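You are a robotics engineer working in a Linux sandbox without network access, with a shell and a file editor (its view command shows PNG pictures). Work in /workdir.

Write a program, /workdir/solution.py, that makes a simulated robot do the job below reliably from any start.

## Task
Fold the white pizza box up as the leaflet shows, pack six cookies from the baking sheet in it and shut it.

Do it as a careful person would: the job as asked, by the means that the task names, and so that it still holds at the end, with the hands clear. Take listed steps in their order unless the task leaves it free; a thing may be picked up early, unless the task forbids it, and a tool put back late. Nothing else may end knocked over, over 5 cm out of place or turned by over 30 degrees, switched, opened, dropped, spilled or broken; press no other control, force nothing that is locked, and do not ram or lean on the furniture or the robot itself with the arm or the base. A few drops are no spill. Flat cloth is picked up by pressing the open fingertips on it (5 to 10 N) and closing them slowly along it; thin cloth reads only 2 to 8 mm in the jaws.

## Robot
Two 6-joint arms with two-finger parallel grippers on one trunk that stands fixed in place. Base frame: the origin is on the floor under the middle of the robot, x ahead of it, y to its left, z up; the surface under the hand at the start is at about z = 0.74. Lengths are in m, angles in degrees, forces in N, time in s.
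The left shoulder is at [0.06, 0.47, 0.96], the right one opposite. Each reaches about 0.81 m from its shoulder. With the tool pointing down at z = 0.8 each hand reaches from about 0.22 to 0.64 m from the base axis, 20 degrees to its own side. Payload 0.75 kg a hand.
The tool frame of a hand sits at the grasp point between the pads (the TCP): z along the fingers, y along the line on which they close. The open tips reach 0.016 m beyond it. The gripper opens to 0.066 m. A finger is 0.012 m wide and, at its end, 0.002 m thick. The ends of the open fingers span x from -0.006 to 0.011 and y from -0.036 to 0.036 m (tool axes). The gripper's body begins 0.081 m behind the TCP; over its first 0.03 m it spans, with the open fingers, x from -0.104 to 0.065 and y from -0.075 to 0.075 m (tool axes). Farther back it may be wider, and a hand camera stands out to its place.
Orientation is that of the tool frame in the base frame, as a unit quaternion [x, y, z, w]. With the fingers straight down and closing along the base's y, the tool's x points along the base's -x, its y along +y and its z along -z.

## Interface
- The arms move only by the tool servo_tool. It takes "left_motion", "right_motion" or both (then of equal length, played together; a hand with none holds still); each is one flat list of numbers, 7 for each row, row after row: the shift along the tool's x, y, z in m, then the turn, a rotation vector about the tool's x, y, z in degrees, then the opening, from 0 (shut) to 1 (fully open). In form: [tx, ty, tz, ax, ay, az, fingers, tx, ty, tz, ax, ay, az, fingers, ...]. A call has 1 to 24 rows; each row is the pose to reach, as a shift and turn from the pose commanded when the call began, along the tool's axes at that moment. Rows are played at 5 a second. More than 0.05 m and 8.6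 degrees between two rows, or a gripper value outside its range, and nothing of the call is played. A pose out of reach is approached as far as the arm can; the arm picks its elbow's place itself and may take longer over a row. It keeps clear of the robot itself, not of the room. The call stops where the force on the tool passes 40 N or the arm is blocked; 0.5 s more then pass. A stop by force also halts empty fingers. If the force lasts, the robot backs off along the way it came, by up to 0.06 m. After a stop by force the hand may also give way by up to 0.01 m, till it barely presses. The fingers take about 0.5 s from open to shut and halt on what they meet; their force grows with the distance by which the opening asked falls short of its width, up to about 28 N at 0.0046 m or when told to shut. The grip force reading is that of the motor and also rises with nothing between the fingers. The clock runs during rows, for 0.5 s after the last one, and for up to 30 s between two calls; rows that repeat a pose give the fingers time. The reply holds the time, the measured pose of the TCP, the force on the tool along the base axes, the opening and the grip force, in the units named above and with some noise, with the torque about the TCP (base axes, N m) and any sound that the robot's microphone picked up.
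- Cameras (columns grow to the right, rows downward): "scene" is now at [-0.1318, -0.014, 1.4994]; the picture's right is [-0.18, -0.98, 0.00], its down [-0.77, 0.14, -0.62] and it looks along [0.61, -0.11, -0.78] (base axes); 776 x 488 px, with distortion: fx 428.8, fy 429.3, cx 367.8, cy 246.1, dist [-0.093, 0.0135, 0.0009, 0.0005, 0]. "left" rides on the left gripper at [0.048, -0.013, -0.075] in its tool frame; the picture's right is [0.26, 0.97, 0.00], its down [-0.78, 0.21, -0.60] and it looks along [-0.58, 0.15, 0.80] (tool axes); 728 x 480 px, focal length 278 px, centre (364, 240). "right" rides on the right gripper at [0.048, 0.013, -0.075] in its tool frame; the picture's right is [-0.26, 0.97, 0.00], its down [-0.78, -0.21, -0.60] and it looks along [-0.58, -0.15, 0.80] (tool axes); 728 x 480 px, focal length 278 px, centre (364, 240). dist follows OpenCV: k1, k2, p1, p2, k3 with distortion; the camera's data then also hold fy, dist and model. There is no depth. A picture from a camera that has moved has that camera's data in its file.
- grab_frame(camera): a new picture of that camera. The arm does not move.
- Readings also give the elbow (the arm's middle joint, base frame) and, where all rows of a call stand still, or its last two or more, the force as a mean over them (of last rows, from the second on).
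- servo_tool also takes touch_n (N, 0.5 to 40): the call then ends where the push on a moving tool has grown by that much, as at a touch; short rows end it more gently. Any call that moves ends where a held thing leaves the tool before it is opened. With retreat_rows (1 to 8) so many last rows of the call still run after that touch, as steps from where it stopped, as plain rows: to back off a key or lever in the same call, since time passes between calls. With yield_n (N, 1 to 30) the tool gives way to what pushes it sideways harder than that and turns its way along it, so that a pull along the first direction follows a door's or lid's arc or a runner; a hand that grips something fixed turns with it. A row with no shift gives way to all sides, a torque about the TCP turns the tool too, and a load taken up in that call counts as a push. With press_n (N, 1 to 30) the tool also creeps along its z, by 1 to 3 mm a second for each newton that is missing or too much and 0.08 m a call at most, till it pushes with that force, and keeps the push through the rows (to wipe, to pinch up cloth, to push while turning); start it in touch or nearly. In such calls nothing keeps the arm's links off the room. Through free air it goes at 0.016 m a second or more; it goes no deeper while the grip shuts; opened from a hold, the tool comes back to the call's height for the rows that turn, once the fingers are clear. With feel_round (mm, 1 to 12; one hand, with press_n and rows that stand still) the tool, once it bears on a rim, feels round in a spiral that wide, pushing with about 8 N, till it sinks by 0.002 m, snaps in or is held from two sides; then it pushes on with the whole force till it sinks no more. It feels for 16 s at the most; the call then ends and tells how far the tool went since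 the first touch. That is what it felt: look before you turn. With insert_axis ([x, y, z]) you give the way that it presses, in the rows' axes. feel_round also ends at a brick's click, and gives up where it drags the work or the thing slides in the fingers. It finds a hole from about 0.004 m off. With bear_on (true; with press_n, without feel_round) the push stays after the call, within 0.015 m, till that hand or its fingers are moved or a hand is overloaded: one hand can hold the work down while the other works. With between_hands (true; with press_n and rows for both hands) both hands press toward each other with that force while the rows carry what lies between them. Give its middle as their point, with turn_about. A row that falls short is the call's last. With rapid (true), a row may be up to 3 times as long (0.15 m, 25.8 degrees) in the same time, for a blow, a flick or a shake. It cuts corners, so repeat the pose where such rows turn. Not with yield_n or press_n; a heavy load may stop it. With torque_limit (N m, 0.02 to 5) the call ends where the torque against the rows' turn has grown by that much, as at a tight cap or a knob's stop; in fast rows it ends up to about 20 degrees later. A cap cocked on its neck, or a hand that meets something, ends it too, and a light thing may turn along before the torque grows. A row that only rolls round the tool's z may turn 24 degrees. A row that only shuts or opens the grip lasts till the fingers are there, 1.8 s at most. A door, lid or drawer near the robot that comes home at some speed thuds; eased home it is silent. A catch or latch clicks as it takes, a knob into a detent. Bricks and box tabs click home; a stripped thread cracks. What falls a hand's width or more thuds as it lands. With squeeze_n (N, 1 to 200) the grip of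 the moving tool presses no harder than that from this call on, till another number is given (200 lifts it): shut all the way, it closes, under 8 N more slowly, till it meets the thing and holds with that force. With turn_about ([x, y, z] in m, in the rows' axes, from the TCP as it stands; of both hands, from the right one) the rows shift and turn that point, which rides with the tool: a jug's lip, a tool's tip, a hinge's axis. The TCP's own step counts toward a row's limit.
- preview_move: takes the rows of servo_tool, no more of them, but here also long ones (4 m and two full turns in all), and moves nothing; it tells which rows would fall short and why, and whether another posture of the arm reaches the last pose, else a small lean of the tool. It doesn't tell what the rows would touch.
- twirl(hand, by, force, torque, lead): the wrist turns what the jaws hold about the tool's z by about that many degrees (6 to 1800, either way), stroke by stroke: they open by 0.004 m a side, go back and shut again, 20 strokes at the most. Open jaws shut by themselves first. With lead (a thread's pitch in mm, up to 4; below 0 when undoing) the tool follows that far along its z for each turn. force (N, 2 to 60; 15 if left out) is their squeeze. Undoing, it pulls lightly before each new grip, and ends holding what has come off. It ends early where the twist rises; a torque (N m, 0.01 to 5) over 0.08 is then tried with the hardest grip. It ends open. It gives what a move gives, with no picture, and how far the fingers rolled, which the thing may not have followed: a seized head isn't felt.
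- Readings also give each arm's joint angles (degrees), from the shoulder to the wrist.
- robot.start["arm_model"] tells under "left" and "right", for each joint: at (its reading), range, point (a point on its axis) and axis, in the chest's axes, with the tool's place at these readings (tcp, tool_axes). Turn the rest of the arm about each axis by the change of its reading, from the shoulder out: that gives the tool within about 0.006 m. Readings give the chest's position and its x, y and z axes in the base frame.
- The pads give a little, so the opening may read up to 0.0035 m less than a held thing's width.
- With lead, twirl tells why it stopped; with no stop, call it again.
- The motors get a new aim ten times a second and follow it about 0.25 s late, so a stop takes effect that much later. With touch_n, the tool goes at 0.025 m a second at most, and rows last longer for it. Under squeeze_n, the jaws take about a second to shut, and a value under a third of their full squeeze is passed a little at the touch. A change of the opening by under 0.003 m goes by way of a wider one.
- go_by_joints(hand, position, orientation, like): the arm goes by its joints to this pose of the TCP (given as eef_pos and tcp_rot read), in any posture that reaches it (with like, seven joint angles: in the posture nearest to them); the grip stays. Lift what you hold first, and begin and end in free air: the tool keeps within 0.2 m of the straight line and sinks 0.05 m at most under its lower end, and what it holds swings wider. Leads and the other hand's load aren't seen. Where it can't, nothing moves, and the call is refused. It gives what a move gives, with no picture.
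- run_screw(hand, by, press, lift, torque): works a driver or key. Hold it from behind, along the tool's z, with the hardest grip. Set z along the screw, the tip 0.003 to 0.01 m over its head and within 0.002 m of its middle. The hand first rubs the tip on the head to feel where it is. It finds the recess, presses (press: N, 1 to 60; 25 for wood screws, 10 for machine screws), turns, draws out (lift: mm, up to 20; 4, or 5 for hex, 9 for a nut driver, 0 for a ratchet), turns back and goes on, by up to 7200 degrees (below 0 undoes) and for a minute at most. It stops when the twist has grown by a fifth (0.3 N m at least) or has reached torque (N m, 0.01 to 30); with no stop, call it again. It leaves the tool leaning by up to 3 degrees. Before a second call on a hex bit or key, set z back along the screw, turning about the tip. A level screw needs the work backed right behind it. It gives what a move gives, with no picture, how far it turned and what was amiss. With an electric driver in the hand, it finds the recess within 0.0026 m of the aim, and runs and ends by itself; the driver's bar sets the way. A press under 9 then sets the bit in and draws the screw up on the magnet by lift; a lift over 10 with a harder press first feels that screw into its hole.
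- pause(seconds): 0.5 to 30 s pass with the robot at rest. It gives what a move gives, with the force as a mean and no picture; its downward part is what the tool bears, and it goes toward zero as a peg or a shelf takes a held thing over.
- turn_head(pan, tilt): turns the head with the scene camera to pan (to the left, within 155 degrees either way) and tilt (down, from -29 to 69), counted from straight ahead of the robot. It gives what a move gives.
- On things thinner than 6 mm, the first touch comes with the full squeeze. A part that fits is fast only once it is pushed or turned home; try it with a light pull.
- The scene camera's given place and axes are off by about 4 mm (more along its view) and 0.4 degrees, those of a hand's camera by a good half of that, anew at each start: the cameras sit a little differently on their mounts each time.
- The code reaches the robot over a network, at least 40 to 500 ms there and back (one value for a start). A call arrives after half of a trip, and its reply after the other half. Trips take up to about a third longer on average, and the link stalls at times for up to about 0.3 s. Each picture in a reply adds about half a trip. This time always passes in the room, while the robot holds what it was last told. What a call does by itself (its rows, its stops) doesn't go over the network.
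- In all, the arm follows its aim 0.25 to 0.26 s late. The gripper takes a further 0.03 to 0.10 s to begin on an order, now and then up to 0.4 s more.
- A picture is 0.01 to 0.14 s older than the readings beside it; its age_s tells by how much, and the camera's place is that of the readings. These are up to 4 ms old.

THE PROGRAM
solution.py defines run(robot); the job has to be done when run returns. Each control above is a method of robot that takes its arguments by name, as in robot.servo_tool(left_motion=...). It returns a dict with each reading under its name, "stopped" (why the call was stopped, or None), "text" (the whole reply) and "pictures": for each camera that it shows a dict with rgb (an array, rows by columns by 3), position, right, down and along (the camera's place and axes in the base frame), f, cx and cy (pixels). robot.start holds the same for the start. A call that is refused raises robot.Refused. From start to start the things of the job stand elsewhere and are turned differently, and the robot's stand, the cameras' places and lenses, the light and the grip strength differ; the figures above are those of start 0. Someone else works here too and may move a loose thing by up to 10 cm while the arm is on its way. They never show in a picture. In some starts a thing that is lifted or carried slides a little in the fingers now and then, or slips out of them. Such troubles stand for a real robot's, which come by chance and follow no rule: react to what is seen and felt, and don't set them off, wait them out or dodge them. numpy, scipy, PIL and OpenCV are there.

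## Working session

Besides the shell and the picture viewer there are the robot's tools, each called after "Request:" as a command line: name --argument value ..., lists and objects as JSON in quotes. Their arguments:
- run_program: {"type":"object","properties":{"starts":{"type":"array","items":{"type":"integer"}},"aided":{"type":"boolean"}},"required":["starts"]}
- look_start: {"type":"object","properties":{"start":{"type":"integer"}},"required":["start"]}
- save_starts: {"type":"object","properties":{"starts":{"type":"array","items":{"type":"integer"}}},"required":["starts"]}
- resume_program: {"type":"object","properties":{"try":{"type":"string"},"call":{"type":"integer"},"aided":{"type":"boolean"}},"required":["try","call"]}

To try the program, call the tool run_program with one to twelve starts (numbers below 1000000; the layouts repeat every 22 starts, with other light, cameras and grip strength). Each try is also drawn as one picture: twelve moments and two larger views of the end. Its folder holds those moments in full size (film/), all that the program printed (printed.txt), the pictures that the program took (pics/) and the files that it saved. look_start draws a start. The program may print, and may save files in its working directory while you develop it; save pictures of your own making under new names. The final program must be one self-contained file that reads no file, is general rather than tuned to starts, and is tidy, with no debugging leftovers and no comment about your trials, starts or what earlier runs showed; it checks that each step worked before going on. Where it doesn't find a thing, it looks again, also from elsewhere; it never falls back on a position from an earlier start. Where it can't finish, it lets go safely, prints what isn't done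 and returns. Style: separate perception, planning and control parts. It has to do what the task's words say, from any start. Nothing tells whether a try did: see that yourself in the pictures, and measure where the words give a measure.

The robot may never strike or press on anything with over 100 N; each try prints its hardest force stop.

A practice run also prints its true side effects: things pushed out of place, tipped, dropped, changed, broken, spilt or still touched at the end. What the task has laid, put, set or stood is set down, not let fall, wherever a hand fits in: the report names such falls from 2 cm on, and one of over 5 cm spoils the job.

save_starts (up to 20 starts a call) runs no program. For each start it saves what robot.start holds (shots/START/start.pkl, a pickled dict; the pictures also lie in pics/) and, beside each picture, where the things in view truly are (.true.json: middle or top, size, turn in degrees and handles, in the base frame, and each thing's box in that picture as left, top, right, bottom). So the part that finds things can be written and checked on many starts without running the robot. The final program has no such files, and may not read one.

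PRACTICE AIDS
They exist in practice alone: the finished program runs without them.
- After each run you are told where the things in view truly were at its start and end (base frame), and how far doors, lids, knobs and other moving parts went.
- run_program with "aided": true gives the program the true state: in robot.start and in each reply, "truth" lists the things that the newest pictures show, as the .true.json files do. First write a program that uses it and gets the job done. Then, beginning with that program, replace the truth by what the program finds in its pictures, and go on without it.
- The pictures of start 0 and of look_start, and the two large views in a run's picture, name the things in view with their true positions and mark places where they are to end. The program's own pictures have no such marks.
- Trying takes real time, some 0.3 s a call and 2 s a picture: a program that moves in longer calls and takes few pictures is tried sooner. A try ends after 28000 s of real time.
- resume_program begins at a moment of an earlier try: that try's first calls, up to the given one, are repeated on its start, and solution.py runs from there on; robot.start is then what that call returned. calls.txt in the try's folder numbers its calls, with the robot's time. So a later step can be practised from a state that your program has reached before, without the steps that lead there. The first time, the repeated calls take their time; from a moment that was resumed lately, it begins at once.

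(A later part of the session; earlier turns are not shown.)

```bash
cd /workdir; cat src/d_planning.py
```

```text
# ============================================================================
# Planning
# ============================================================================
# Each `..._poses(box, option)` gives the poses of one manoeuvre; the Planner picks the option and the box's place.

SENSES = (1, -1)
SIDES = ("right side", "left side")
SLOTS = [(-52, 32), (52, 32), (0, 56), (0, -6), (-52, -36), (52, -36)]      # the cookies' places in the box, mm


def upright(axes, sense):
    """Fingers down along these axes' z and closing along their x."""
    return axes @ tool_axes(-UP, vec(sense, 0, 0))


def outward(arm, point):
    return unit(vec(*(point - arm.joints.shoulder)[:2], 0))


def leaning_poses(arm, box, option):
    """Shut fingers at a point (mm on the box), leaning away from the shoulder to reach it."""
    point, lean, yaw = option
    tip = box.at(*point)
    pose = Pose(tip, turn(cross(outward(arm, tip), UP) * lean) @ box.axes @ rot_z(yaw) @ DOWN, 0)
    return [pose] if point[2] > 5 else [shifted(pose, UP * 0.06), pose._replace(press=15)]


class Lever:
    """Lifts a flap off the table: one finger pins the card inside the crease, the other squeezes
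    the flap's free edge, and the hand rolls about the pinning finger."""

    def __init__(self, box, name, option):
        self.along, self.sense = option
        self.origin, self.axes = box.hinge(name)
        self.length = PANELS[name].length * MM
        self.angle = max(box.angles[name], 0)
        self.inset = self.rise = self.twist = 0.0
        out, up = self.card(self.angle, self.length)
        self.inset = min(0.026, 0.063 + max(0, up - 0.012) * 0.12 - out)

    def card(self, angle, radius):
        """A point of the flap's underside, outward and upward from the pinning fingertip."""
        return (self.inset + radius * cos(angle) + HALF_CARD * sin(angle),
                radius * sin(angle) - HALF_CARD * (1 + cos(angle)))

    def pose(self, roll, width, above=0.0, inward=0.0):
        axes = upright(self.axes @ rot_y(-roll) @ rot_z(self.twist), self.sense)
        pin = vec(-self.inset - inward, self.along, self.rise + above + HALF_CARD + 2 * MM * max(0, sin(roll)))
        return Pose(self.origin + self.axes @ pin + axes[:, 1] * self.sense * (width / 2 + MM), axes, width, 0,
                    -self.sense * (width / 2 + 2 * MM))

    def width_at(self, angle, roll):
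        out, up = self.card(angle, np.linspace(0, self.length, 193))
        height = up * cos(roll) - out * sin(roll)
        reach = out * cos(roll) + up * sin(roll) - np.maximum(0, height - 0.012) * 0.12
        return (reach[height >= 0].max() if (height >= 0).any() else reach[-1]) - 2 * MM

    def stroke(self, first_roll, peak, most_roll):
        """Rolls of the hand and widths of the jaws that keep the edge at one spot of the finger."""
        out, up = self.card(self.angle, self.length)
        spot = max(0, up * cos(first_roll) - out * sin(first_roll)) if self.angle >= 2 else 0
        steps = []
        for angle in np.arange(self.angle, peak, 0.5):
            out, up = self.card(angle, self.length)
            roll = math.degrees(math.atan2(up, out) - math.asin(min(1, spot / math.hypot(out, up))))
            if steps and (roll > most_roll or angle - roll > 88):
                break
            steps.append((max(roll, first_roll) + 1e-4 * len(steps), self.width_at(angle, roll), angle))
        return np.array(steps).T

    def most_roll(self, arm):
        angles = None
        for roll in range(0, 44, 2):
            angles, miss = arm.joints.inverse(*self.pose(roll, 0.05)[:2], angles)
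            if roll > 20 and (miss > 1e-4 or not 14 < angles[4] - arm.errors[4] < 123 or angles[2] < 30):
                return roll - 2
        return 42


def lever_poses(box, option):
    lever = Lever(box.bent({option[0]: 0}), option[0], option[1:])
    return ([lever.pose(0, OPEN, 0.03), lever.pose(-2.6, OPEN)._replace(press=15)]
            + [lever.pose(roll, 0.055) for roll in (14, 21, 27, 33, 39)])


def overbend_poses(box, option):
    """Pinch a half raised flap from its free edge and swing it well past upright."""
    name, start, peak, along, sense = option
    origin, axes = box.hinge(name)
    length, now = PANELS[name].length * MM, max(box.angles[name], start - 17)
    outset = 0.6 * length * (cos(now) - cos(start))

    def pose(angle, rise, opening):
        flap = axes @ rot_y(-angle)
        return Pose(origin + axes @ vec(outset, along, rise) + flap[:, 0] * (length - 0.019),
                    tool_axes(-flap[:, 0], flap[:, 2] * sense), opening)

    grip = pose(start, length * (sin(now) - sin(start)), 0.046)
    return [backed(grip, 0.03), grip] + [pose(angle, min(i, 2) * MM, 0)
                                         for i, angle in enumerate(np.linspace(start, peak, 9)) if i]


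def flatten_poses(box, option):
    """Push an upright wing over by its top edge with the shut fingers, nearly flat onto the lid."""
    name, along, yaw = option
    origin, axes = box.hinge(name)
    return [Pose(origin + axes @ vec(np.interp(angle, [90, 120, 150], [0, 3.5, 7]) * MM, along,
                                     HALF_CARD * abs(cos(angle)))
                 + (axes @ rot_y(-angle))[:, 0] * PANELS[name].length * MM, axes @ rot_z(yaw) @ DOWN, 0,
                 np.interp(angle, [85, 105, 130, 155], [5, 9, 9, 4]), 0)
            for angle in np.linspace(box.angles[name], 163, 13)]


def ear_angles(box, name):
    """An ear swings well past square; a front ear has to spring back far enough to lie against the front wall."""
    return np.linspace(box.angles[name], 165 if "back" in name else 151, 9)


def ear_poses(box, option):
    """Pinch an ear from above and swing it in."""
    name, sense = option
    origin, axes = box.bent({PANELS[name].parent: 86}).hinge(name)
    up = axes[:, 1] * np.sign(axes[2, 1])
    ears = [axes @ rot_y(-angle) for angle in ear_angles(box, name)]
    poses = [Pose(origin + ear[:, 0] * 0.044 + up * 0.009, tool_axes(-up, ear[:, 2] * sense), 0) for ear in ears]
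    return [backed(poses[0], 0.031, opening=0.035), poses[0]._replace(opening=0.035)] + poses[1:]


def wall_poses(box, option):
    """Pinch a side wall from above: `along` is toward the lid, `tip_in` and `tip_back` lean the hand."""
    name, along, sense, tip_in, tip_back = option
    origin, axes = box.hinge(name)
    toward_lid = np.sign(axes[:, 1] @ box.axes[:, 1])
    outset = 0 if tip_in else 0.028 * cos(box.angles[name])
    grip = Pose(origin + axes @ vec(outset, along * toward_lid, 0.022 if tip_in else 0.027),
                upright(axes @ rot_y(tip_in) @ rot_x(-tip_back * toward_lid), sense), 0.05,
                10 if tip_back else None)
    return [backed(grip, 0.04, press=None), grip]


def front_pose(box, point, lean, width, along, sense, sideways=0):
    """The inner fingertip at `point` (inward and up from the front crease), the other `width` outside it."""
    origin, axes = box.hinge("front")
    tool = upright(axes @ rot_y(lean) @ rot_x(sideways), sense)
    return Pose(origin + axes @ vec(-point[0], along, point[1]) + tool[:, 1] * sense * (width / 2 + MM), tool, width)


def scoop_poses(box, option):
    """Slip one finger under the lifted front of the blank and raise it."""
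    peak, along, sense = option
    points = [(-125, 30), (-122, 4), (-87, 4)] + [(-87 * cos(a) - 3 * sin(a), max(4, 87 * sin(a) - 3 * cos(a)))
                                                  for a in np.linspace(10, peak, 7)]
    poses = [front_pose(box, vec(*point) * MM, 44, -2 * MM, along, sense) for point in points]
    return [shifted(pose, -pose.axes[:, 1] * sense * 0.034, opening=OPEN) for pose in poses]


def on_inner_wall(front, bend, radius):
    """A point of the inner wall's outer face, when it is bent by `bend` against the front wall."""
    return sum(length * MM * vec(-cos(angle), sin(angle)) for length, angle in (
        (48.2, front), (6.9, front + min(bend * 0.85, 90)), (radius, front + bend), (1.5, front + bend - 90)))


# The roll of the inner wall: its bend, where the finger bears on it (mm), and the hand's lean.
ROLL = [(0, 36, 35), (22, 35, 33), (45, 33, 30), (68, 32, 27), (90, 32, 24), (105, 31, 21), (120, 30, 18),
        (135, 29, 13), (150, 28, 7)]


def roll_poses(box, option):
    """One finger stands the front up and rolls the inner wall over, while the other comes to back the front wall.

    The last four poses take the wall low down, where the fingers can slide its tabs over the bottom to their slots.
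    """
    last_lean, along, sense, sideways = option
    front, bent = box.angles["front"], box.angles["rim"] + box.angles["inner"]

    def pose(point, lean, width):
        return front_pose(box, point, lean, width, along, sense, sideways)

    squeeze = [pose(vec(x, z) * MM, last_lean - 2, width * MM)
               for x, z, width in ((30, 20, 30), (30, 9, 30), (16, 9, 14), (8, 10, 6))]
    if bent > 150 and front > 80:
        return [pose(vec(0.035, 0.075), last_lean, 0.05), pose(vec(0.035, 0.02), last_lean, 0.05)] + squeeze
    if bent < 60:
        edge = on_inner_wall(front, bent, 47)
        poses = [pose(edge + vec(-14, -4) * MM, 40, 0.012), pose(edge + vec(-12, -18) * MM, 40, 0.012),
                 pose(on_inner_wall(front + 4, bent, 38), 40, 0.012),
                 pose(on_inner_wall((front + 90) / 2, bent, 38), 38, 0.012)]
    else:
        poses = [pose(on_inner_wall(front, bent, 26) + vec(0, rise), 21, OPEN) for rise in (0.035, 0.003)]
        for angle in np.linspace(front, 90, 4)[1:]:
            point = on_inner_wall(angle, bent, 31)
            width = (point - 0.0482 * vec(-cos(angle), sin(angle))) @ vec(cos(21), sin(21))
            poses.append(pose(point, 21, width + 0.006))
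    for bend, radius, lean in ROLL:
        if bent < 60 or bend > bent:
            point, lean = on_inner_wall(90, max(bend, bent), radius), max(lean, last_lean)
            tight = (point[0] + HALF_CARD) / cos(lean) + np.interp(bend, [105, 150], [14, 3]) * MM
            poses.append(pose(point, lean, 0.03 if bend < 10 else 0.06 if bend <= 90 else tight))
    return poses + squeeze


def lock_poses(box, option):
    """Press on the rim of the rolled wall, so that its tabs go home."""
    along, lean, sideways, sense = option
    origin, axes = box.hinge("front")
    pose = Pose(origin + axes @ vec(-0.006, along, 0.051),
                axes @ rot_y(-lean) @ rot_x(sideways) @ tool_axes(-UP, vec(0, sense, 0)), 0)
    return [shifted(pose, UP * 0.02), pose._replace(press=10, lever=0)]


def cookie_poses(arm, top, option):
    lean, yaw, flip = option
    x, y, _ = outward(arm, top)
    axes = rot_z(math.degrees(math.atan2(y, x)) + yaw) @ rot_y(-lean) @ rot_z(flip) @ DOWN
    grip = Pose(top + UP * (MM - COOKIE_HEIGHT / 2) + axes[:, 2] * 0.006, axes, 0.054)
    return [shifted(grip, UP * 0.065), grip]


def tray_balls(box, cookies):
    """The tray's walls and these cookies, as points that a finger may come fairly close to."""
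    line = np.linspace(-95, 95, 25)
    plan = [point for u in line for point in [(96, u), (-96, u), (u, -95), (u, -101)] + [(u, 98)] * int(abs(u) > 38)]
    points = [box.middle + np.array([(x, y, z) for x, y in plan for z in (30, 47)]) @ box.axes.T * MM]
    ring = np.radians(np.arange(0, 360, 20))
    points += [top + np.c_[np.cos(ring), np.sin(ring), np.full(18, -0.2)] * 0.021 for top in cookies]
    points = np.concatenate(points)
    return np.c_[points, np.full(len(points), -0.006)][None]


def slot_tops(box):
    return [box.at(x, y, 1.5) + UP * COOKIE_HEIGHT for x, y in SLOTS]


def anchor_poses(box, option):
    """Hold the tray down by the front wall's rim."""
    lean, sideways, x = option
    pose = Pose(box.at(x, -99 + 5.5 * cos(lean), 49.7 + 5.5 * sin(lean)),
                box.axes @ rot_y(sideways) @ rot_x(lean) @ rot_z(-90) @ DOWN, 0)
    return [shifted(pose, UP * 0.02), pose._replace(press=10, lever=0)]


def on_lid(box, back, slope, x, reach, z):
    return box.bent({"back": back, "lid": slope - back}).point("lid", x, 150 + reach, z)


def raise_lid_poses(box, option):
    """Pinch the near wing and swing the lid up."""
    lean, sense = option
    back, first = box.angles["back"], box.angles["back"] + box.angles["lid"]
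    poses = [Pose(on_lid(box, back + (slope - first) * 0.75, slope, 92, 115, 27),
                  upright(box.axes @ rot_x(np.interp(slope, [0, 45, 100], [0, lean * 0.8, lean])), sense), 0)
             for slope in np.linspace(first, lean + 50, 9)]
    return [backed(poses[0], 0.029, opening=0.04), poses[0]._replace(opening=0.04)] + poses[1:]


def sweep_poses(box, option):
    """Push the half raised lid over the tray from behind, with the shut fingers, till it stands ajar."""
    lean, yaw = option
    axes, poses = box.axes @ rot_x(-lean) @ rot_z(yaw) @ DOWN, []
    for slope in np.r_[np.linspace(box.angles["back"] + box.angles["lid"] - 5, 138, 10), 145, 152, 159]:
        behind = 1.5 + np.interp(slope, [90, 170], [5, 2]) + 22 * math.tan(math.radians(max(0, 115 - lean - slope)))
        poses.append(Pose(on_lid(box, min(88, slope - box.angles["lid"]), slope, -40,
                                 np.interp(slope, [60, 125], [170, 105]), -behind), axes, 0))
    return [shifted(poses[0], box.axes @ vec(0, 0.03, 0.02))] + poses


def backstop_poses(box, option):
    """Stand both open fingers behind the top of the back wall."""
    lean, x, yaw = option
    axes = box.axes @ rot_x(-lean) @ rot_z(yaw) @ DOWN
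    return [Pose(box.at(x, y, z), axes, 0.06) for y, z in ((140, 50), (135, 33), (108, 35 + lean / 4))]


def tuck_poses(box, option):
    """One finger bears on the lid while the other, on the flap's face, steers the flap in behind the front wall."""
    lean, sideways, x, sense = option
    axes = rot_y(sideways) @ rot_x(lean) @ tool_axes(-UP, vec(0, sense, 0))
    loose, slant = min(box.angles["flap"], 80), axes[1:, 1] * sense
    span = min(60, 30 * sin(loose) / (slant @ vec(sin(18), cos(18))))
    poses = []
    for ajar, flap, ahead, above in [(18, loose, 3, 35), (18, loose, 3, 0), (17, (loose + 108) / 2, 0, 0),
                                     (15.5, 108, 0, 0), (12, 108, 0, 0), (9, 106, 0, 0), (8.5, 106, 12, 0),
                                     (7, 106, 22, 0), (3.5, 106, 22, 0), (-1.2, 106, 22, 0)]:
        forward, top = vec(-cos(ajar), sin(ajar)), vec(sin(ajar), cos(ajar))
        face = forward * sin(flap) + top * cos(flap)
        outer = np.linalg.solve([top, face], [1.5 + 5 * abs(sin(sideways)) - span * top @ slant, 1.5])
        middle = vec(101.5, 48.5) + (192.5 + ahead) * forward + outer + above * top + span * slant / 2
        poses.append(Pose(box.at(x, *middle), box.axes @ axes, (span - 2) * MM))
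    return poses


class Plan(namedtuple("Plan", "cost arm build option")):
    def poses(self, box):
        return self.build(box, self.option)

    def body(self, box, index=-1):
        pose = self.poses(box)[index]
        return self.arm.body(self.arm.joints.inverse(pose.tip, pose.axes)[0], 0)


def gap_between(body, other):
    gaps = [np.linalg.norm(ours[:, None, :3] - theirs[:, :3], axis=2) - ours[:, None, 3] - theirs[:, 3]
            for ours, theirs in zip(body, other)]
    return min(gap.min() for gap in gaps)


def cheapest(plans):
    return min(plans, key=lambda plan: plan.cost)


class Planner:
    """Chooses among the ways to do a manoeuvre by their strain: under 10 is easy, from 100 on out of reach."""

    def __init__(self, table, left, right):
        self.table, self.left, self.right = table, left, right

    def strain(self, arm, poses, obstacle=None, bound=math.inf, among_things=False):
        postures, angles, cost = [], None, 0
        for pose in poses:
            angles, miss = arm.joints.inverse(pose.tip, pose.axes, angles)
            if miss > MM:
                return 100 + miss * 1e3
            _, shoulder, elbow, _, wrist, spin = angles
            cost = max(cost, 0.02 * abs(spin) + max(0, abs(spin) - 140) + 5 * max(0, wrist - 120)
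                       + 3 * (max(0, 16 - wrist + arm.errors[4]) + max(0, 32 - elbow) + max(0, shoulder - 66)))
            if cost >= bound:
                return cost
            postures.append(angles)
        worst = 0
        for pose, angles in zip(poses, postures):
            body = arm.body(angles, 0.05 if pose.opening is None else pose.opening)
            worst = max(worst, -2e3 * self.clearance(body, pose, obstacle, among_things))
            if cost + worst >= bound:
                break
        return cost + worst

    def clearance(self, body, pose, obstacle, among_things):
        true = body[0]
        radius, height = true[:, 3], true[:, 2] - TABLE
        low = body[..., 2] - body[..., 3] < PLATE_TOP + 0.03
        bulk = body[..., 3] + 0.02 * (np.arange(len(true)) == BLOCK_END)
        gaps = [(height - radius)[8:].min() - 0.028,
                (body[..., 0] - bulk - PLATE_EDGE + MM)[low].min(initial=1),
                (self.table.distance("standing", true) + 0.3 * height - radius)[height < 0.3].min(initial=1) + 0.01]
        if not among_things:
            beside = np.maximum(0, self.table.distance("things", true) + 0.008)
            gaps.append((np.hypot(beside, np.maximum(0, height - 0.022)) - radius).min())
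        if pose.press:
            gaps.append(self.table.distance("edge", true[[0, 4]]).min() - 0.012)
        if obstacle is not None:
            gaps.append(gap_between(body, obstacle) - 0.012)
        return min(gaps)

    def choose(self, arm, box, build, options, obstacle=None, step=0.7, among_things=False):
        """The least strained option; each later one counts `step` more."""
        best, bound = None, math.inf
        for rank, option in enumerate(options):
            if rank * step >= bound:
                break
            cost = self.strain(arm, build(box, option), obstacle, bound - rank * step, among_things)
            if cost + rank * step < bound:
                best, bound = Plan(cost, arm, build, option), cost + rank * step
        return best

    def either_arm(self, plan_for):
        plan = plan_for(self.right)
        return plan if plan.cost < 8 else cheapest([plan, plan_for(self.left)])

    def leaning(self, arm, box, points, yaws, least=0):
        options = [(point, lean, yaw) for lean in range(least, 46, 5) for point in points for yaw in yaws]
        return self.choose(arm, box, functools.partial(leaning_poses, arm), options, step=0.2)

    def pin(self, arm, box, y):
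        return self.leaning(arm, box, [(x, y, 1.5) for x in (0, 40, -40)], (180, 0, 90, -90))

    def lever(self, box, name):
        spots = (0, 0.02, -0.02, 0.04, -0.04) + ((0.052, -0.052) if "wing" in name else (0.06, -0.06))
        options = list(itertools.product([name], spots, SENSES))
        return self.either_arm(lambda arm: self.choose(arm, box, lever_poses, options))

    def overbend(self, box, name, quick=False):
        now = box.angles[name]
        starts = {max(now, start) for start in ((66,) if quick else (58, 66, 74, 82, 90))}
        options = sorted(itertools.product([name], starts, (136,) if quick else range(136, 115, -5),
                                           (0, 0.03, -0.03, 0.055, -0.055), SENSES),
                         key=lambda o: 0.8 * max(0, o[1] - 17 - now) + 0.15 * o[1] - o[2] + 40 * abs(o[3]))
        return self.either_arm(lambda arm: self.choose(arm, box, overbend_poses, options, step=0.08))

    def flatten(self, box, name):
        options = list(itertools.product([name], (0, 0.03, -0.03), (0, 180)))
        return self.either_arm(lambda arm: self.choose(arm, box, flatten_poses, options))

    def ear(self, box, name):
        def plan_for(arm):
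            return self.choose(arm, box, ear_poses, [(name, sense) for sense in SENSES])
        return plan_for(self.right) if "back" in name else self.either_arm(plan_for)

    def scoop(self, box):
        """The right hand lifts the blank by a side wall, and the left scoops the front up."""
        lifts = [("right side", along, sense, tip_in, 0) for tip_in in (3, 10) for along in (0.06, 0.04)
                 for sense in SENSES]
        lift = self.choose(self.right, box, wall_poses, lifts)
        options = list(itertools.product((96, 85, 75), (0.04, 0.02), SENSES))
        return lift, self.choose(self.left, box, scoop_poses, options, lift.body(box))

    def roll(self, box, quick=False):
        """The right hand holds a side wall down, the left rolls the front, and the right then locks it."""
        def awkward(option):
            return 2.5 * option[0] - 0.3 * option[3] + 30 * (0.05 - option[1])

        options = sorted(itertools.product((0, 4, 8), (0.05, 0.02), SENSES, (0, -15, -30, -42)), key=awkward)
        holds = [self.choose(self.right, box, wall_poses, [(name, along, sense, -3, lean)])
                 for name in SIDES for along, lean in ((0.055, 25), (0.03, 20)) for sense in SENSES]
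        holds = [hold for hold in holds if hold.cost < 15] or [cheapest(holds)]
        best = None
        for rank, hold in enumerate(holds[:2] if quick else holds):
            if best is None or best[0] > 0.7 * rank + 5:
                roll = self.choose(self.left, box, roll_poses, options[:12] if quick else options, hold.body(box), 0.4)
                roll = roll._replace(cost=roll.cost + awkward(roll.option))
                lock = self.lock(box, roll.body(box))
                cost = hold.cost + roll.cost + lock.cost + 0.7 * rank
                best = (cost, hold, roll, lock) if best is None or cost < best[0] else best
        return best[1:]

    def lock(self, box, obstacle):
        options = [(along, lean, sideways, sense) for lean in (20, 30)
                   for along, sideways in ((-0.07, 0), (-0.07, 15), (-0.08, 25), (-0.08, 35)) for sense in SENSES]
        return self.choose(self.right, box, lock_poses, options, obstacle)

    def cookie(self, arm, top, obstacle, leans, flips=(180, 0)):
        options = [(lean, yaw, flip) for lean in leans for yaw in (0, 20, -20, 45, -45, 70, -70, 90, -90)
                   if lean == 0 or abs(yaw) < 50 for flip in (flips if lean else (180, 0))]
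        return self.choose(arm, top, functools.partial(cookie_poses, arm), options, obstacle, 0.05, True)

    def transfer(self, ways, walls):
        """The best of these ways (a cost, an arm, a cookie and its goal), with the plans to take it and put it down."""
        best, bound = None, math.inf
        for extra, arm, top, goal in ways:
            if bound > extra + 5:
                put = self.cookie(arm, goal, walls, range(0, 36, 5))
                lean, _, flip = put.option
                take = self.cookie(arm, top, walls, range(max(0, lean - 15), lean + 16, 5), [flip] if lean else [180, 0])
                if extra + put.cost + take.cost < bound:
                    best, bound = (take, top, put, goal), extra + put.cost + take.cost
        return best

    def packing_cost(self, box):
        """How hard the first and the farthest places in the tray are for the left hand, or else for the right."""
        tops, cost = slot_tops(box), 0
        for i in (0, 2, 4):
            obstacle = tray_balls(box, tops[:i])
            by_left = self.cookie(self.left, tops[i], obstacle, range(0, 31, 10)).cost
            if by_left > 6:
                by_left = min(by_left, 4 + self.cookie(self.right, tops[i], obstacle, range(0, 31, 10)).cost)
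            cost += by_left
        return cost

    def anchor(self, box):
        return self.choose(self.left, box, anchor_poses, list(itertools.product((35, 42), (0, 15), (0, 30))))

    def raise_lid(self, box, obstacle):
        return self.choose(self.right, box, raise_lid_poses, list(itertools.product((45, 38, 30, 22), SENSES)), obstacle)

    def sweep(self, box):
        options = list(itertools.product((38, 30, 22, 15), (90, -90, 180, 0)))
        return self.choose(self.right, box, sweep_poses, options)

    def backstop(self, box, obstacle):
        options = list(itertools.product((10, 20, 30), (0, 25), (90, -90)))
        return self.choose(self.right, box, backstop_poses, options, obstacle)

    def tuck(self, box, obstacle):
        options = [(lean, sideways, x, sense) for lean, sideways in ((12, 0), (16, 0), (16, 12), (20, 12), (20, 24))
                   for x in (25, 50) for sense in SENSES]
        return self.choose(self.left, box, tuck_poses, options, obstacle, 0.3)

    def closing_cost(self, box):
        anchor, ajar = self.anchor(box), box.bent({"back": 30, "lid": 4})
        sweep = self.sweep(ajar)
        tuck = self.tuck(box, sweep.body(ajar))
        plans = [anchor, self.raise_lid(box, anchor.body(box)), sweep, tuck, self.backstop(box, tuck.body(box, 3))]
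        return sum(max(0, plan.cost - 3) for plan in plans)

    def carry(self, box, goal):
        """A grip on a side wall that works both here and at the goal."""
        def both_ends(start, option):
            return wall_poses(start, option) + wall_poses(goal, option)[::-1]

        options = [(name, along, sense, 0, 0) for along in (0, 0.03, -0.03, 0.06, -0.06)
                   for name in SIDES if box.angles[name] > 60 for sense in SENSES]
        if not options:
            return self.either_arm(lambda arm: self.drag(arm, box, goal))
        return self.either_arm(lambda arm: self.choose(arm, box, both_ends, options))

    def drag(self, arm, box, goal):
        """The flat blank has no wall to hold it by: it is slid along under the fingertips."""
        def both_ends(start, option):
            hover, down = leaning_poses(arm, start, option)
            return [hover, down, shifted(down, goal.middle - start.middle)]

        options = [((0, y, 1.5), lean, yaw) for y in (80, 50) for lean in (0, 15) for yaw in (0, 180, 90)]
        return self.choose(arm, box, both_ends, options)

    def crowding(self, box):
        """A cost for touching other things or hanging over the table's edge."""
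        origins, axes = box.frames()
        points = np.einsum("nij,nj->ni", axes[EDGE_PANEL], EDGE_POINT) + origins[EDGE_PANEL]
        room = self.table.distance("things", points[points[:, 2] < TABLE + 0.035]).min()
        return 1e3 * (max(0, 0.006 - room) + max(0, 0.075 - self.table.distance("edge", box.middle)))

    def place(self, box, cost_at):
        """A nearby place where `cost_at` is low, with the plan to carry the box there; None if it is best left."""
        def detour(x, y, yaw):
            return 2 + 25 * math.hypot(x - box.x, y - box.y) + 0.04 * abs(yaw - box.yaw) + 0.1 * abs(yaw - 180)

        best, chosen, bound = None, box, cost_at(box) + self.crowding(box) - 5
        if bound < 8:
            return None
        turnable, tried = any(box.angles[name] > 60 for name in SIDES), set()
        places = itertools.product(np.arange(0.31, 0.5, 0.03), box.y + np.arange(-0.21, 0.22, 0.03),
                                   range(150, 211, 10) if turnable else [box.yaw])
        for _ in range(3):
            for cost, *place in sorted((detour(*place), *place) for place in places):
                goal, key = box.placed(*place), tuple(np.round(place, 3))
                cost += self.crowding(goal) if cost < bound else 0
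                if cost >= bound or key in tried:
                    continue
                tried.add(key)
                cost += max(0, cost_at(goal) - 5)
                for slip in (0.012, -0.012):
                    if cost < bound:
                        cost += min(4, 0.3 * max(0, cost_at(box.placed(goal.x + slip, goal.y, goal.yaw)) - 5))
                if cost < bound:
                    carry = self.carry(box, goal)
                    cost += max(0, carry.cost - 5)
                    if cost < bound:
                        best, chosen, bound = carry, goal, cost
            steps = vec(-1, 0, 1)
            places = itertools.product(np.maximum(0.31, chosen.x + steps * 0.015), chosen.y + steps * 0.015,
                                       chosen.yaw + steps * 5 * turnable)
        return best
```

```bash
cd /workdir; cat src/a_geometry.py
```

```text
"""Fold the pizza box up, pack six cookies in it and shut it.

The parts are: geometry, perception, control, planning, and the steps of the job.
Lengths are in metres and angles in degrees, unless a name or a comment says mm.
"""
import contextlib
import copy
import functools
import itertools
import math
from collections import Counter, namedtuple

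import cv2
import numpy as np
from scipy.optimize import least_squares
from scipy.spatial.transform import Rotation

# ============================================================================
# Geometry
# ============================================================================

MM = 1e-3
TABLE = 0.74
HALF_CARD = 1.5 * MM
COOKIE_RADIUS, COOKIE_HEIGHT = 0.025, 0.018
UP = np.array([0.0, 0.0, 1.0])
DOWN = np.diag([-1.0, 1.0, -1.0])       # the tool's axes with the fingers straight down
PLATE_EDGE, PLATE_TOP = 0.173, 0.84     # the plate that carries the arms overhangs the table


class Setback(Exception):
    """A step did not go as planned."""


def vec(*values):
    return np.array(values, float)


def sin(angle):
    return np.sin(np.radians(angle))


def cos(angle):
    return np.cos(np.radians(angle))


def unit(v):
    v = np.asarray(v, float)
    return v / (np.linalg.norm(v, axis=-1, keepdims=True) + 1e-12)


def dot(a, b):
    return (a * b).sum(-1)


def cross(a, b):
    return a[..., [1, 2, 0]] * b[..., [2, 0, 1]] - a[..., [2, 0, 1]] * b[..., [1, 2, 0]]


def rot_x(angle):
    c, s = math.cos(math.radians(angle)), math.sin(math.radians(angle))
    return np.array([[1, 0, 0], [0, c, -s], [0, s, c]])


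def rot_y(angle):
    c, s = math.cos(math.radians(angle)), math.sin(math.radians(angle))
    return np.array([[c, 0, s], [0, 1, 0], [-s, 0, c]])


def rot_z(angle):
    c, s = math.cos(math.radians(angle)), math.sin(math.radians(angle))
    return np.array([[c, -s, 0], [s, c, 0], [0, 0, 1]])


def turn(rotation_vector):
    return cv2.Rodrigues(np.radians(np.asarray(rotation_vector, float)))[0]


def turn_of(axes):
    return Rotation.from_matrix(axes).as_rotvec(degrees=True)


def tool_axes(fingers, closing):
    """The tool's axes, given where the fingers point and the line on which they close."""
    z = unit(fingers)
    y = unit(closing - z * dot(z, np.asarray(closing)))
    return np.c_[cross(y, z), y, z]


# The blank in mm: the origin is the middle of the bottom, and y points to the lid.
# Each panel turns about a line through `hinge` and lies toward `heading` while flat.
Panel = namedtuple("Panel", "parent hinge heading length outline")


def both_halves(half):
    return half + [(-x, y) for x, y in reversed(half)]


def cut_blank():
    panels = {
        "bottom": Panel(None, (0, 0), 0, 0, both_halves([(96.5, -101.5), (96.5, 101.5)])),
        "front": Panel("bottom", (0, -101.5), -90, 48.2, both_halves([(97.7, -149.7), (97.7, -101.5)])),
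        "rim": Panel("front", (0, -149.7), -90, 6.9, both_halves([(96, -156.6), (96, -149.7)])),
        "inner": Panel("rim", (0, -156.6), -90, 47, both_halves([(90.8, -203.6), (93.3, -156.6)])),
        "back": Panel("bottom", (0, 101.5), 90, 48.5, both_halves([(97, 101.5), (97, 150)])),
        "lid": Panel("back", (0, 150), 90, 192.5, both_halves([(92, 150), (92, 342.5)])),
        "flap": Panel("lid", (0, 342.5), 90, 40.9, both_halves([(89, 342.5), (75.8, 383.4)])),
    }
    side = [(96.5, -98), (144.6, -98), (144.6, 98), (96.5, 98)]
    front_ear = [(99, -98), (99, -158.8), (132.6, -158.8), (142.6, -140), (142.6, -98)]
    back_ear = [(142.6, 98), (142.6, 135.7), (132.6, 155), (100, 155), (100, 98)]
    wing = [(92, 156.5), (103, 161.6), (113.5, 171), (123.5, 184.5), (132, 202), (132, 323), (92, 337)]
    for hand, s, heading in (("right", 1, 0), ("left", -1, 180)):
        def mirror(outline):
            return [(s * x, y) for x, y in outline[::s]]
        panels[hand + " side"] = Panel("bottom", (s * 96.5, 0), heading, 48.1, mirror(side))
        panels[hand + " front ear"] = Panel(hand + " side", (s * 120.8, -98), -90, 60.8, mirror(front_ear))
        panels[hand + " back ear"] = Panel(hand + " side", (s * 120.8, 98), 90, 57.6, mirror(back_ear))
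        panels[hand + " wing"] = Panel("lid", (s * 92, 260), heading, 40, mirror(wing))
    return panels


PANELS = cut_blank()
NAMES = list(PANELS)
CREASES = NAMES[1:]


def ancestry(name):
    return [] if name == "bottom" else [name] + ancestry(PANELS[name].parent)


class Box:
    """Where the box lies on the table and how far each crease is bent."""

    def __init__(self, x, y, yaw, angles=None):
        self.x, self.y, self.yaw = x, y, yaw
        self.angles = dict.fromkeys(NAMES, 0.0) | (angles or {})
        self.middle = vec(x, y, TABLE + HALF_CARD)
        self.axes = rot_z(yaw)
        self.known = {"bottom": (self.middle, self.axes)}

    def placed(self, x, y, yaw):
        return Box(x, y, yaw, self.angles)

    def bent(self, angles):
        return Box(self.x, self.y, self.yaw, self.angles | angles)

    def at(self, x, y, z):
        """A point given in mm along the bottom's axes."""
        return self.middle + self.axes @ vec(x, y, z) * MM

    def hinge(self, name):
        """A point on the panel's crease, and axes with x along the unbent panel and y along the crease."""
        panel = PANELS[name]
        origin, axes = self.frame(panel.parent)
        return origin + axes @ vec(*panel.hinge, 0) * MM, axes @ rot_z(panel.heading)

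    def frame(self, name):
        """The origin and axes that take a point of the flat blank to where that panel has it now."""
        if name not in self.known:
            panel = PANELS[name]
            point, axes = self.hinge(name)
            axes = axes @ rot_y(-self.angles[name]) @ rot_z(-panel.heading)
            self.known[name] = point - axes @ vec(*panel.hinge, 0) * MM, axes
        return self.known[name]

    def frames(self):
        origins, axes = zip(*map(self.frame, NAMES))
        return np.array(origins), np.array(axes)

    def point(self, name, x, y, z=0):
        """Where a point of a panel is, given in mm on the flat blank."""
        origin, axes = self.frame(name)
        return origin + axes @ vec(x, y, z) * MM

    def corners(self, name):
        return np.array([self.point(name, x, y) for x, y in PANELS[name].outline])

    def top(self):
        return max(self.corners(name)[:, 2].max() for name in NAMES)

    def local(self, point):
        """A point in mm along the bottom's axes."""
        return (point - self.middle) @ self.axes / MM

    def holds(self, point):
        return np.abs(self.local(point)[:2]).max() < 85
```

```bash
cd /workdir; cat rl; ./rl 062_start7 1 40 | cut -c1-170; echo; ./rl 062_start13 1 32 | cut -c1-170
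```

```text
#!/bin/bash
# rl RUN_start nth nlines
f=/workdir/runs/$1/log.txt; t=$(grep -n "> roll_front" $f | sed -n ${2:-1}p | cut -d: -f1); echo "== $1"; tail -n +$t $f | head -${3:-40} | grep -v "look#\|plan wall\|shut r" | sed -E 's/stopped in //; s/\(the readings.*//; s/; the commanded.*//; s/\([0-9]+,-?[0-9]+,[0-9]+\) //; s/ ls=[0-9]+//; s/ rs=[0-9]+//; s/ +/ /g' | cut -c1-110
== 062_start7
 552 > roll_front
 566 #279 r [-92 49 21] e [1 -1 -0] F [1 0 10] w2 fw=42 lfe=88
 566 plan roll l (0,0.05,1,0) c1
 571 #283 l [60 -199 61] e [3 -0 -1] F [-1 -0 2] w12 fw=42 wt=1 iw=1 rfe=87 lfe=88
 576 #288 l [52 -123 81] e [-5 -4 -1] F [5 -5 1] w29 fw=87 wt=4 iw=3 rfe=89 lfe=90
 578 #291 l [49 -107 68] e [-4 -0 5] F [4 -7 5] w60 fw=91 wt=27 iw=14 rfe=94
 581 #294 l [50 -94 40] e [-4 2 2] F [2 -4 5] w61 fw=91 wt=44 iw=46 rfe=96
 582 #297 l [66 -89 25] e [12 7 -2] F [3 -2 4] w48 fw=87 wt=46 iw=76 rfe=89
 585 #300 l [61 -96 23] e [5 1 -0] F [3 -1 4] w28 fw=88 wt=44 iw=102 rfe=89
 588 #303 l [51 -94 13] e [-5 -3 3] F [0 1 6] w27 fw=90 wt=42 iw=112 rfe=91
 589 #306 l [53 -95 7] e [-3 -4 -3] F [4 -6 2] w28 fw=89 wt=42 iw=114 rfe=90
 590 #309 l [53 -95 7] e [-3 -4 -3] F [-7 6 -3] w28 fw=89 wt=42 iw=114 rfe=90
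 592 #312 l [53 -104 9] e [0 2 -1] F [-9 10 -5] w9 fw=91 wt=57 iw=122 rfe=90
 599 #315 l [53 -104 10] e [1 -0 1] F [-6 8 -5] w9 fw=90 wt=59 iw=120 rfe=90
 600 shut l 8.8
 602 #319 l [53 -105 10] e [0 -0 0] F [-6 6 -4] w9 fw=90 wt=60 iw=120 rfe=90
 603 #322 r [-93 49 21] e [-0 1 -1] F [-2 -1 -2] w2 fw=90 wt=60 iw=120 rfe=90
 606 #325 r [-91 63 61] e [2 -3 4] F [-5 -2 -3] w54 fw=90 wt=60 iw=120 rfe=90
 606 plan lock r (-0.08,20,25,1) c1
 615 #331 r [-76 -99 67] e [-1 1 -4] F [1 2 1] w0 fw=90 wt=60 iw=120 rfe=90
 618 #336 r [-76 -100 56] e [-1 -1 -0] F [-3 -3 2] w0 fw=90 wt=60 iw=120 rfe=90
 619 #339 r [-76 -99 54] e [0 0 -2] F [-4 -3 -1] w0 fw=90 wt=60 iw=120 rfe=90
 620 #342 l [54 -104 13] e [2 1 3] F [-3 3 -2] w9 fw=90 wt=60 iw=120 rfe=90
 622 #345 r [-77 -99 54] e [1 1 3] F [-7 -6 14] w0 fw=90 wt=60 iw=119 rfe=90
 623 #348 l [53 -104 13] e [0 0 0] F [-3 3 -4] w9 fw=90 wt=60 iw=119 rfe=90
 625 #351 r [-77 -99 53] e [1 1 2] F [-2 -3 19] w0 fw=90 wt=61 iw=119 rfe=90
 626 #354 l [53 -104 13] e [0 -0 0] F [-2 4 -4] w9 fw=90 wt=61 iw=119 rfe=90
 628 #357 r [-77 -99 53] e [1 1 2] F [5 4 26] w0 fw=90 wt=61 iw=118 rfe=90
 629 #360 l [53 -104 13] e [0 0 0] F [-3 3 -4] w9 fw=90 wt=62 iw=118 rfe=90
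 631 #363 r [-77 -99 53] e [1 1 2] F [4 4 25] w0 fw=90 wt=62 iw=117 rfe=90
 632 #366 l [53 -104 13] e [-0 -0 0] F [-2 2 -4] w9 fw=90 wt=63 iw=116 rfe=90
 634 #369 r [-77 -99 53] e [1 1 2] F [-5 -4 31] w0 fw=90 wt=66 iw=114 rfe=90
 636 #372 r [-78 -40 89] e [1 1 3] F [-7 -6 -2] w0 fw=90 wt=66 iw=114 rfe=90

== 062_start13
 565 > roll_front
 579 #301 r [-88 59 22] e [-2 -1 1] F [-1 -2 14] w2 fw=42 lfe=88
 579 plan roll l (0,0.05,1,0) c1
 584 #305 l [55 -189 59] e [-2 2 -2] F [-0 1 1] w12 fw=42 wt=1 iw=1 rfe=88 lfe=88
 589 #310 l [54 -117 83] e [-3 -7 1] F [2 -6 2] w30 fw=84 wt=4 iw=3 rfe=88 lfe=90
 591 #313 l [54 -92 69] e [-4 4 6] F [2 -6 5] w60 fw=91 wt=29 iw=14 rfe=94
 593 #316 l [55 -83 43] e [-2 3 4] F [-0 -3 6] w60 fw=89 wt=42 iw=46 rfe=94
 595 #319 l [63 -85 24] e [6 1 -2] F [0 -4 4] w48 fw=88 wt=37 iw=91 rfe=89
 597 #322 l [64 -85 23] e [6 3 0] F [3 -4 7] w27 fw=89 wt=37 iw=108 rfe=89
 598 STOP row 1 (left hand): the held thing left the tool
 598 #325 l [63 -85 22] e [6 -3 13] F [-3 6 2] w27 fw=89 wt=37 iw=109 rfe=90
 600 #328 l [64 -83 23] e [4 4 13] F [5 -13 2] w28 fw=90 wt=36 iw=110 rfe=91
 602 #331 l [61 -84 16] e [1 4 7] F [6 -10 9] w28 fw=90 wt=36 iw=114 rfe=91
 603 STOP row 2 (left hand): the held thing left the tool
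 603 #334 l [58 -85 4] e [-2 0 -5] F [-3 9 1] w27 fw=90 wt=37 iw=119 rfe=90
 603 !! folding the front wall and locking it: row 2 (left hand): the held thing left the tool
 621 > roll_front
 635 #352 r [-89 61 20] e [-0 -1 -1] F [-2 -3 11] w2 fw=51 iw=68
 635 plan roll l (0,0.05,1,-15) c6
 641 #356 l [55 -137 78] e [1 1 -3] F [1 1 3] w66 fw=51 wt=19 iw=68 rfe=88
 645 #361 l [53 -84 46] e [-3 -4 1] F [2 -7 3] w43 fw=86 wt=23 iw=77 rfe=104
```

```bash
cd /workdir; for s in 9 8 11 7 13 1 5 19; do echo "== $s"; grep -A3 "plan overbend.*s,\|plan overbend.*(ls\|plan overbend.*(rs" runs/062_start$s/log.txt | grep "plan overbend\|s=" | cut -c1-90 | head -6; ./rl 062_start$s 1 10 | grep "plan roll\|wt=" | sed -E 's/e \[[^]]*\] //' | cut -c1-100; done
```

```text
== 9
 194  plan overbend r (ls,(65.584),136,0.03,1) c1
 235  look#107r m0.80 (377,-261,188)[2 -1 -0] ls=82/80 | [-0 0 -1][0.0 -0.1 0.0]
 330  plan overbend r (rs,(62.848),136,0,-1) c1
 335  look#165r m0.75 (445,-256,174)[3 -0 -1] ls=85/80 | [0 0 1][0.0 -0.1 -0.0]
 370  look#173r m0.70 (447,-257,174)[2 -0 -1] rs=80/80 ls=86/80 | [0 -0 -1][-0.0 -0.1 -0.1
 648 plan roll l (0,0.05,1,-15) c6
 654 #291 l [50 -213 38] F [1 -1 2] w12 fw=29 wt=1 iw=1 rfe=87 lfe=89
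 661 #296 l [42 -121 84] F [3 -6 1] w29 fw=84 wt=6 iw=5 rfe=88 lfe=90
== 8
 184  plan overbend r (ls,(63.807),136,0,1) c1
 225  look#103r m0.79 (368,-275,167)[-3 2 -0] ls=82/80 | 
 317  plan overbend r (rs,(62.907),136,0,-1) c1
 322  look#159r m0.74 (468,-274,176)[-3 2 -0] ls=86/80 | [1 0 0][0.1 -0.1 -0.1]
 359  look#168r m0.71 (470,-278,175)[-3 1 -1] rs=80/80 ls=85/80 | [0 1 -1][0.0 -0.1 -0.0]
 633 plan roll l (0,0.05,1,-15) c7
 639 #284 l [59 -200 50] F [-1 0 2] w12 fw=38 wt=1 iw=1 rfe=86 lfe=88
 646 #289 l [49 -123 82] F [5 -5 1] w30 fw=85 wt=5 iw=4 rfe=88 lfe=90
== 11
 163  plan overbend r (rs,(71.626),136,0,-1) c1
 202  look#103r m0.73 (483,-244,189)[3 -0 1] rs=80/79 | [0 -0 -0][0.0 -0.0 -0.1]
 265  plan overbend r (ls,66,136,0,1) c1
 306  look#158r m0.71 (405,-260,179)[4 -1 -0] ls=83/81 | [-1 0 -0][-0.0 -0.1 -0.0]
 524 plan roll l (0,0.05,1,-15) c6
 529 #256 l [52 -200 49] F [0 0 1] w12 fw=36 wt=1 iw=1 rfe=86 lfe=88
 534 #261 l [43 -123 83] F [6 -5 3] w30 fw=84 wt=5 iw=4 rfe=88 lfe=90
== 7
 191  plan overbend r (rs,(69.647),136,0.03,-1) c1
 230  look#119r m0.74 (485,-182,175)[-2 6 0] rs=79/79 | [0 0 -0][0.1 -0.0 -0.1]
 313  plan overbend r (ls,(71.528),136,0,1) c1
 351  look#185r m0.70 (375,-246,181)[-3 6 -0] ls=81/80 | [-1 -0 -0][-0.0 -0.0 0.1]
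 566 plan roll l (0,0.05,1,0) c1
 571 #283 l [60 -199 61] F [-1 -0 2] w12 fw=42 wt=1 iw=1 rfe=87 lfe=88
 576 #288 l [52 -123 81] F [5 -5 1] w29 fw=87 wt=4 iw=3 rfe=89 lfe=90
== 13
 190  plan overbend r (ls,82,136,0.055,1) c5
 227  look#118r m0.79 (316,-176,212)[-7 -6 -0] ls=82/80 BAD | [-1 1 -1][0.1 -0.1 -0.0]
 312  plan overbend r (rs,(66.412),136,0,-1) c1
 317  look#175r m0.75 (464,-178,177)[-7 -6 -0] ls=86/80 | [0 -0 0][-0.0 -0.1 -0.1]
 352  look#184r m0.74 (464,-177,176)[-7 -6 -1] rs=79/79 ls=86/80 | [1 1 -1][0.0 -0.1 0.0]
 579 plan roll l (0,0.05,1,0) c1
 584 #305 l [55 -189 59] F [-0 1 1] w12 fw=42 wt=1 iw=1 rfe=88 lfe=88
 589 #310 l [54 -117 83] F [2 -6 2] w30 fw=84 wt=4 iw=3 rfe=88 lfe=90
== 1
 208  plan overbend r (ls,58,136,0,1) c1
 248  look#129r m0.80 (346,-83,156)[11 -7 0] ls=83/81 BAD | [-1 1 -0][-0.0 -0.0 -0.0]
== 5
 177  plan overbend r (ls,(67.536),136,0.055,1) c3
 215  look#113r m0.81 (326,-247,203)[-0 4 0] ls=82/80 | [-1 1 -1][0.1 -0.2 0.0]
 292  plan overbend r (rs,58,136,0,-1) c1
 297  look#169r m0.72 (450,-244,177)[-0 5 0] ls=85/80 | [-1 -1 0][-0.3 -0.1 0.0]
 332  look#178r m0.71 (445,-244,177)[-0 5 1] rs=81/80 ls=85/79 | [0 -0 -0][0.0 -0.0 0.0]
 556 plan roll l (0,0.05,1,0) c1
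 561 #294 l [52 -208 53] F [-1 -0 1] w11 fw=36 wt=1 iw=1 rfe=86 lfe=88
 567 #299 l [49 -119 81] F [3 -7 2] w30 fw=88 wt=5 iw=4 rfe=89
== 19
 195  plan overbend r (rs,(60.532),136,0,-1) c1
 240  look#102r m0.79 (482,-243,181)[-1 -3 -1] rs=80/80 | [0 -0 -0][-0.0 -0.1 -0.0]
 318  plan overbend r (ls,(63.359),136,0,1) c1
 363  look#157r m0.74 (378,-247,181)[-2 -2 -0] ls=82/80 | [-1 0 -0][-0.0 -0.0 0.0]
 617 plan roll l (0,0.05,1,0) c1
 623 #255 l [46 -188 60] F [-0 0 1] w13 fw=44 wt=1 iw=1 rfe=87 lfe=88
 631 #260 l [49 -119 83] F [5 -5 2] w30 fw=85 wt=4 iw=3 rfe=88 lfe=90tail: invalid number of lines: ‘+’
```

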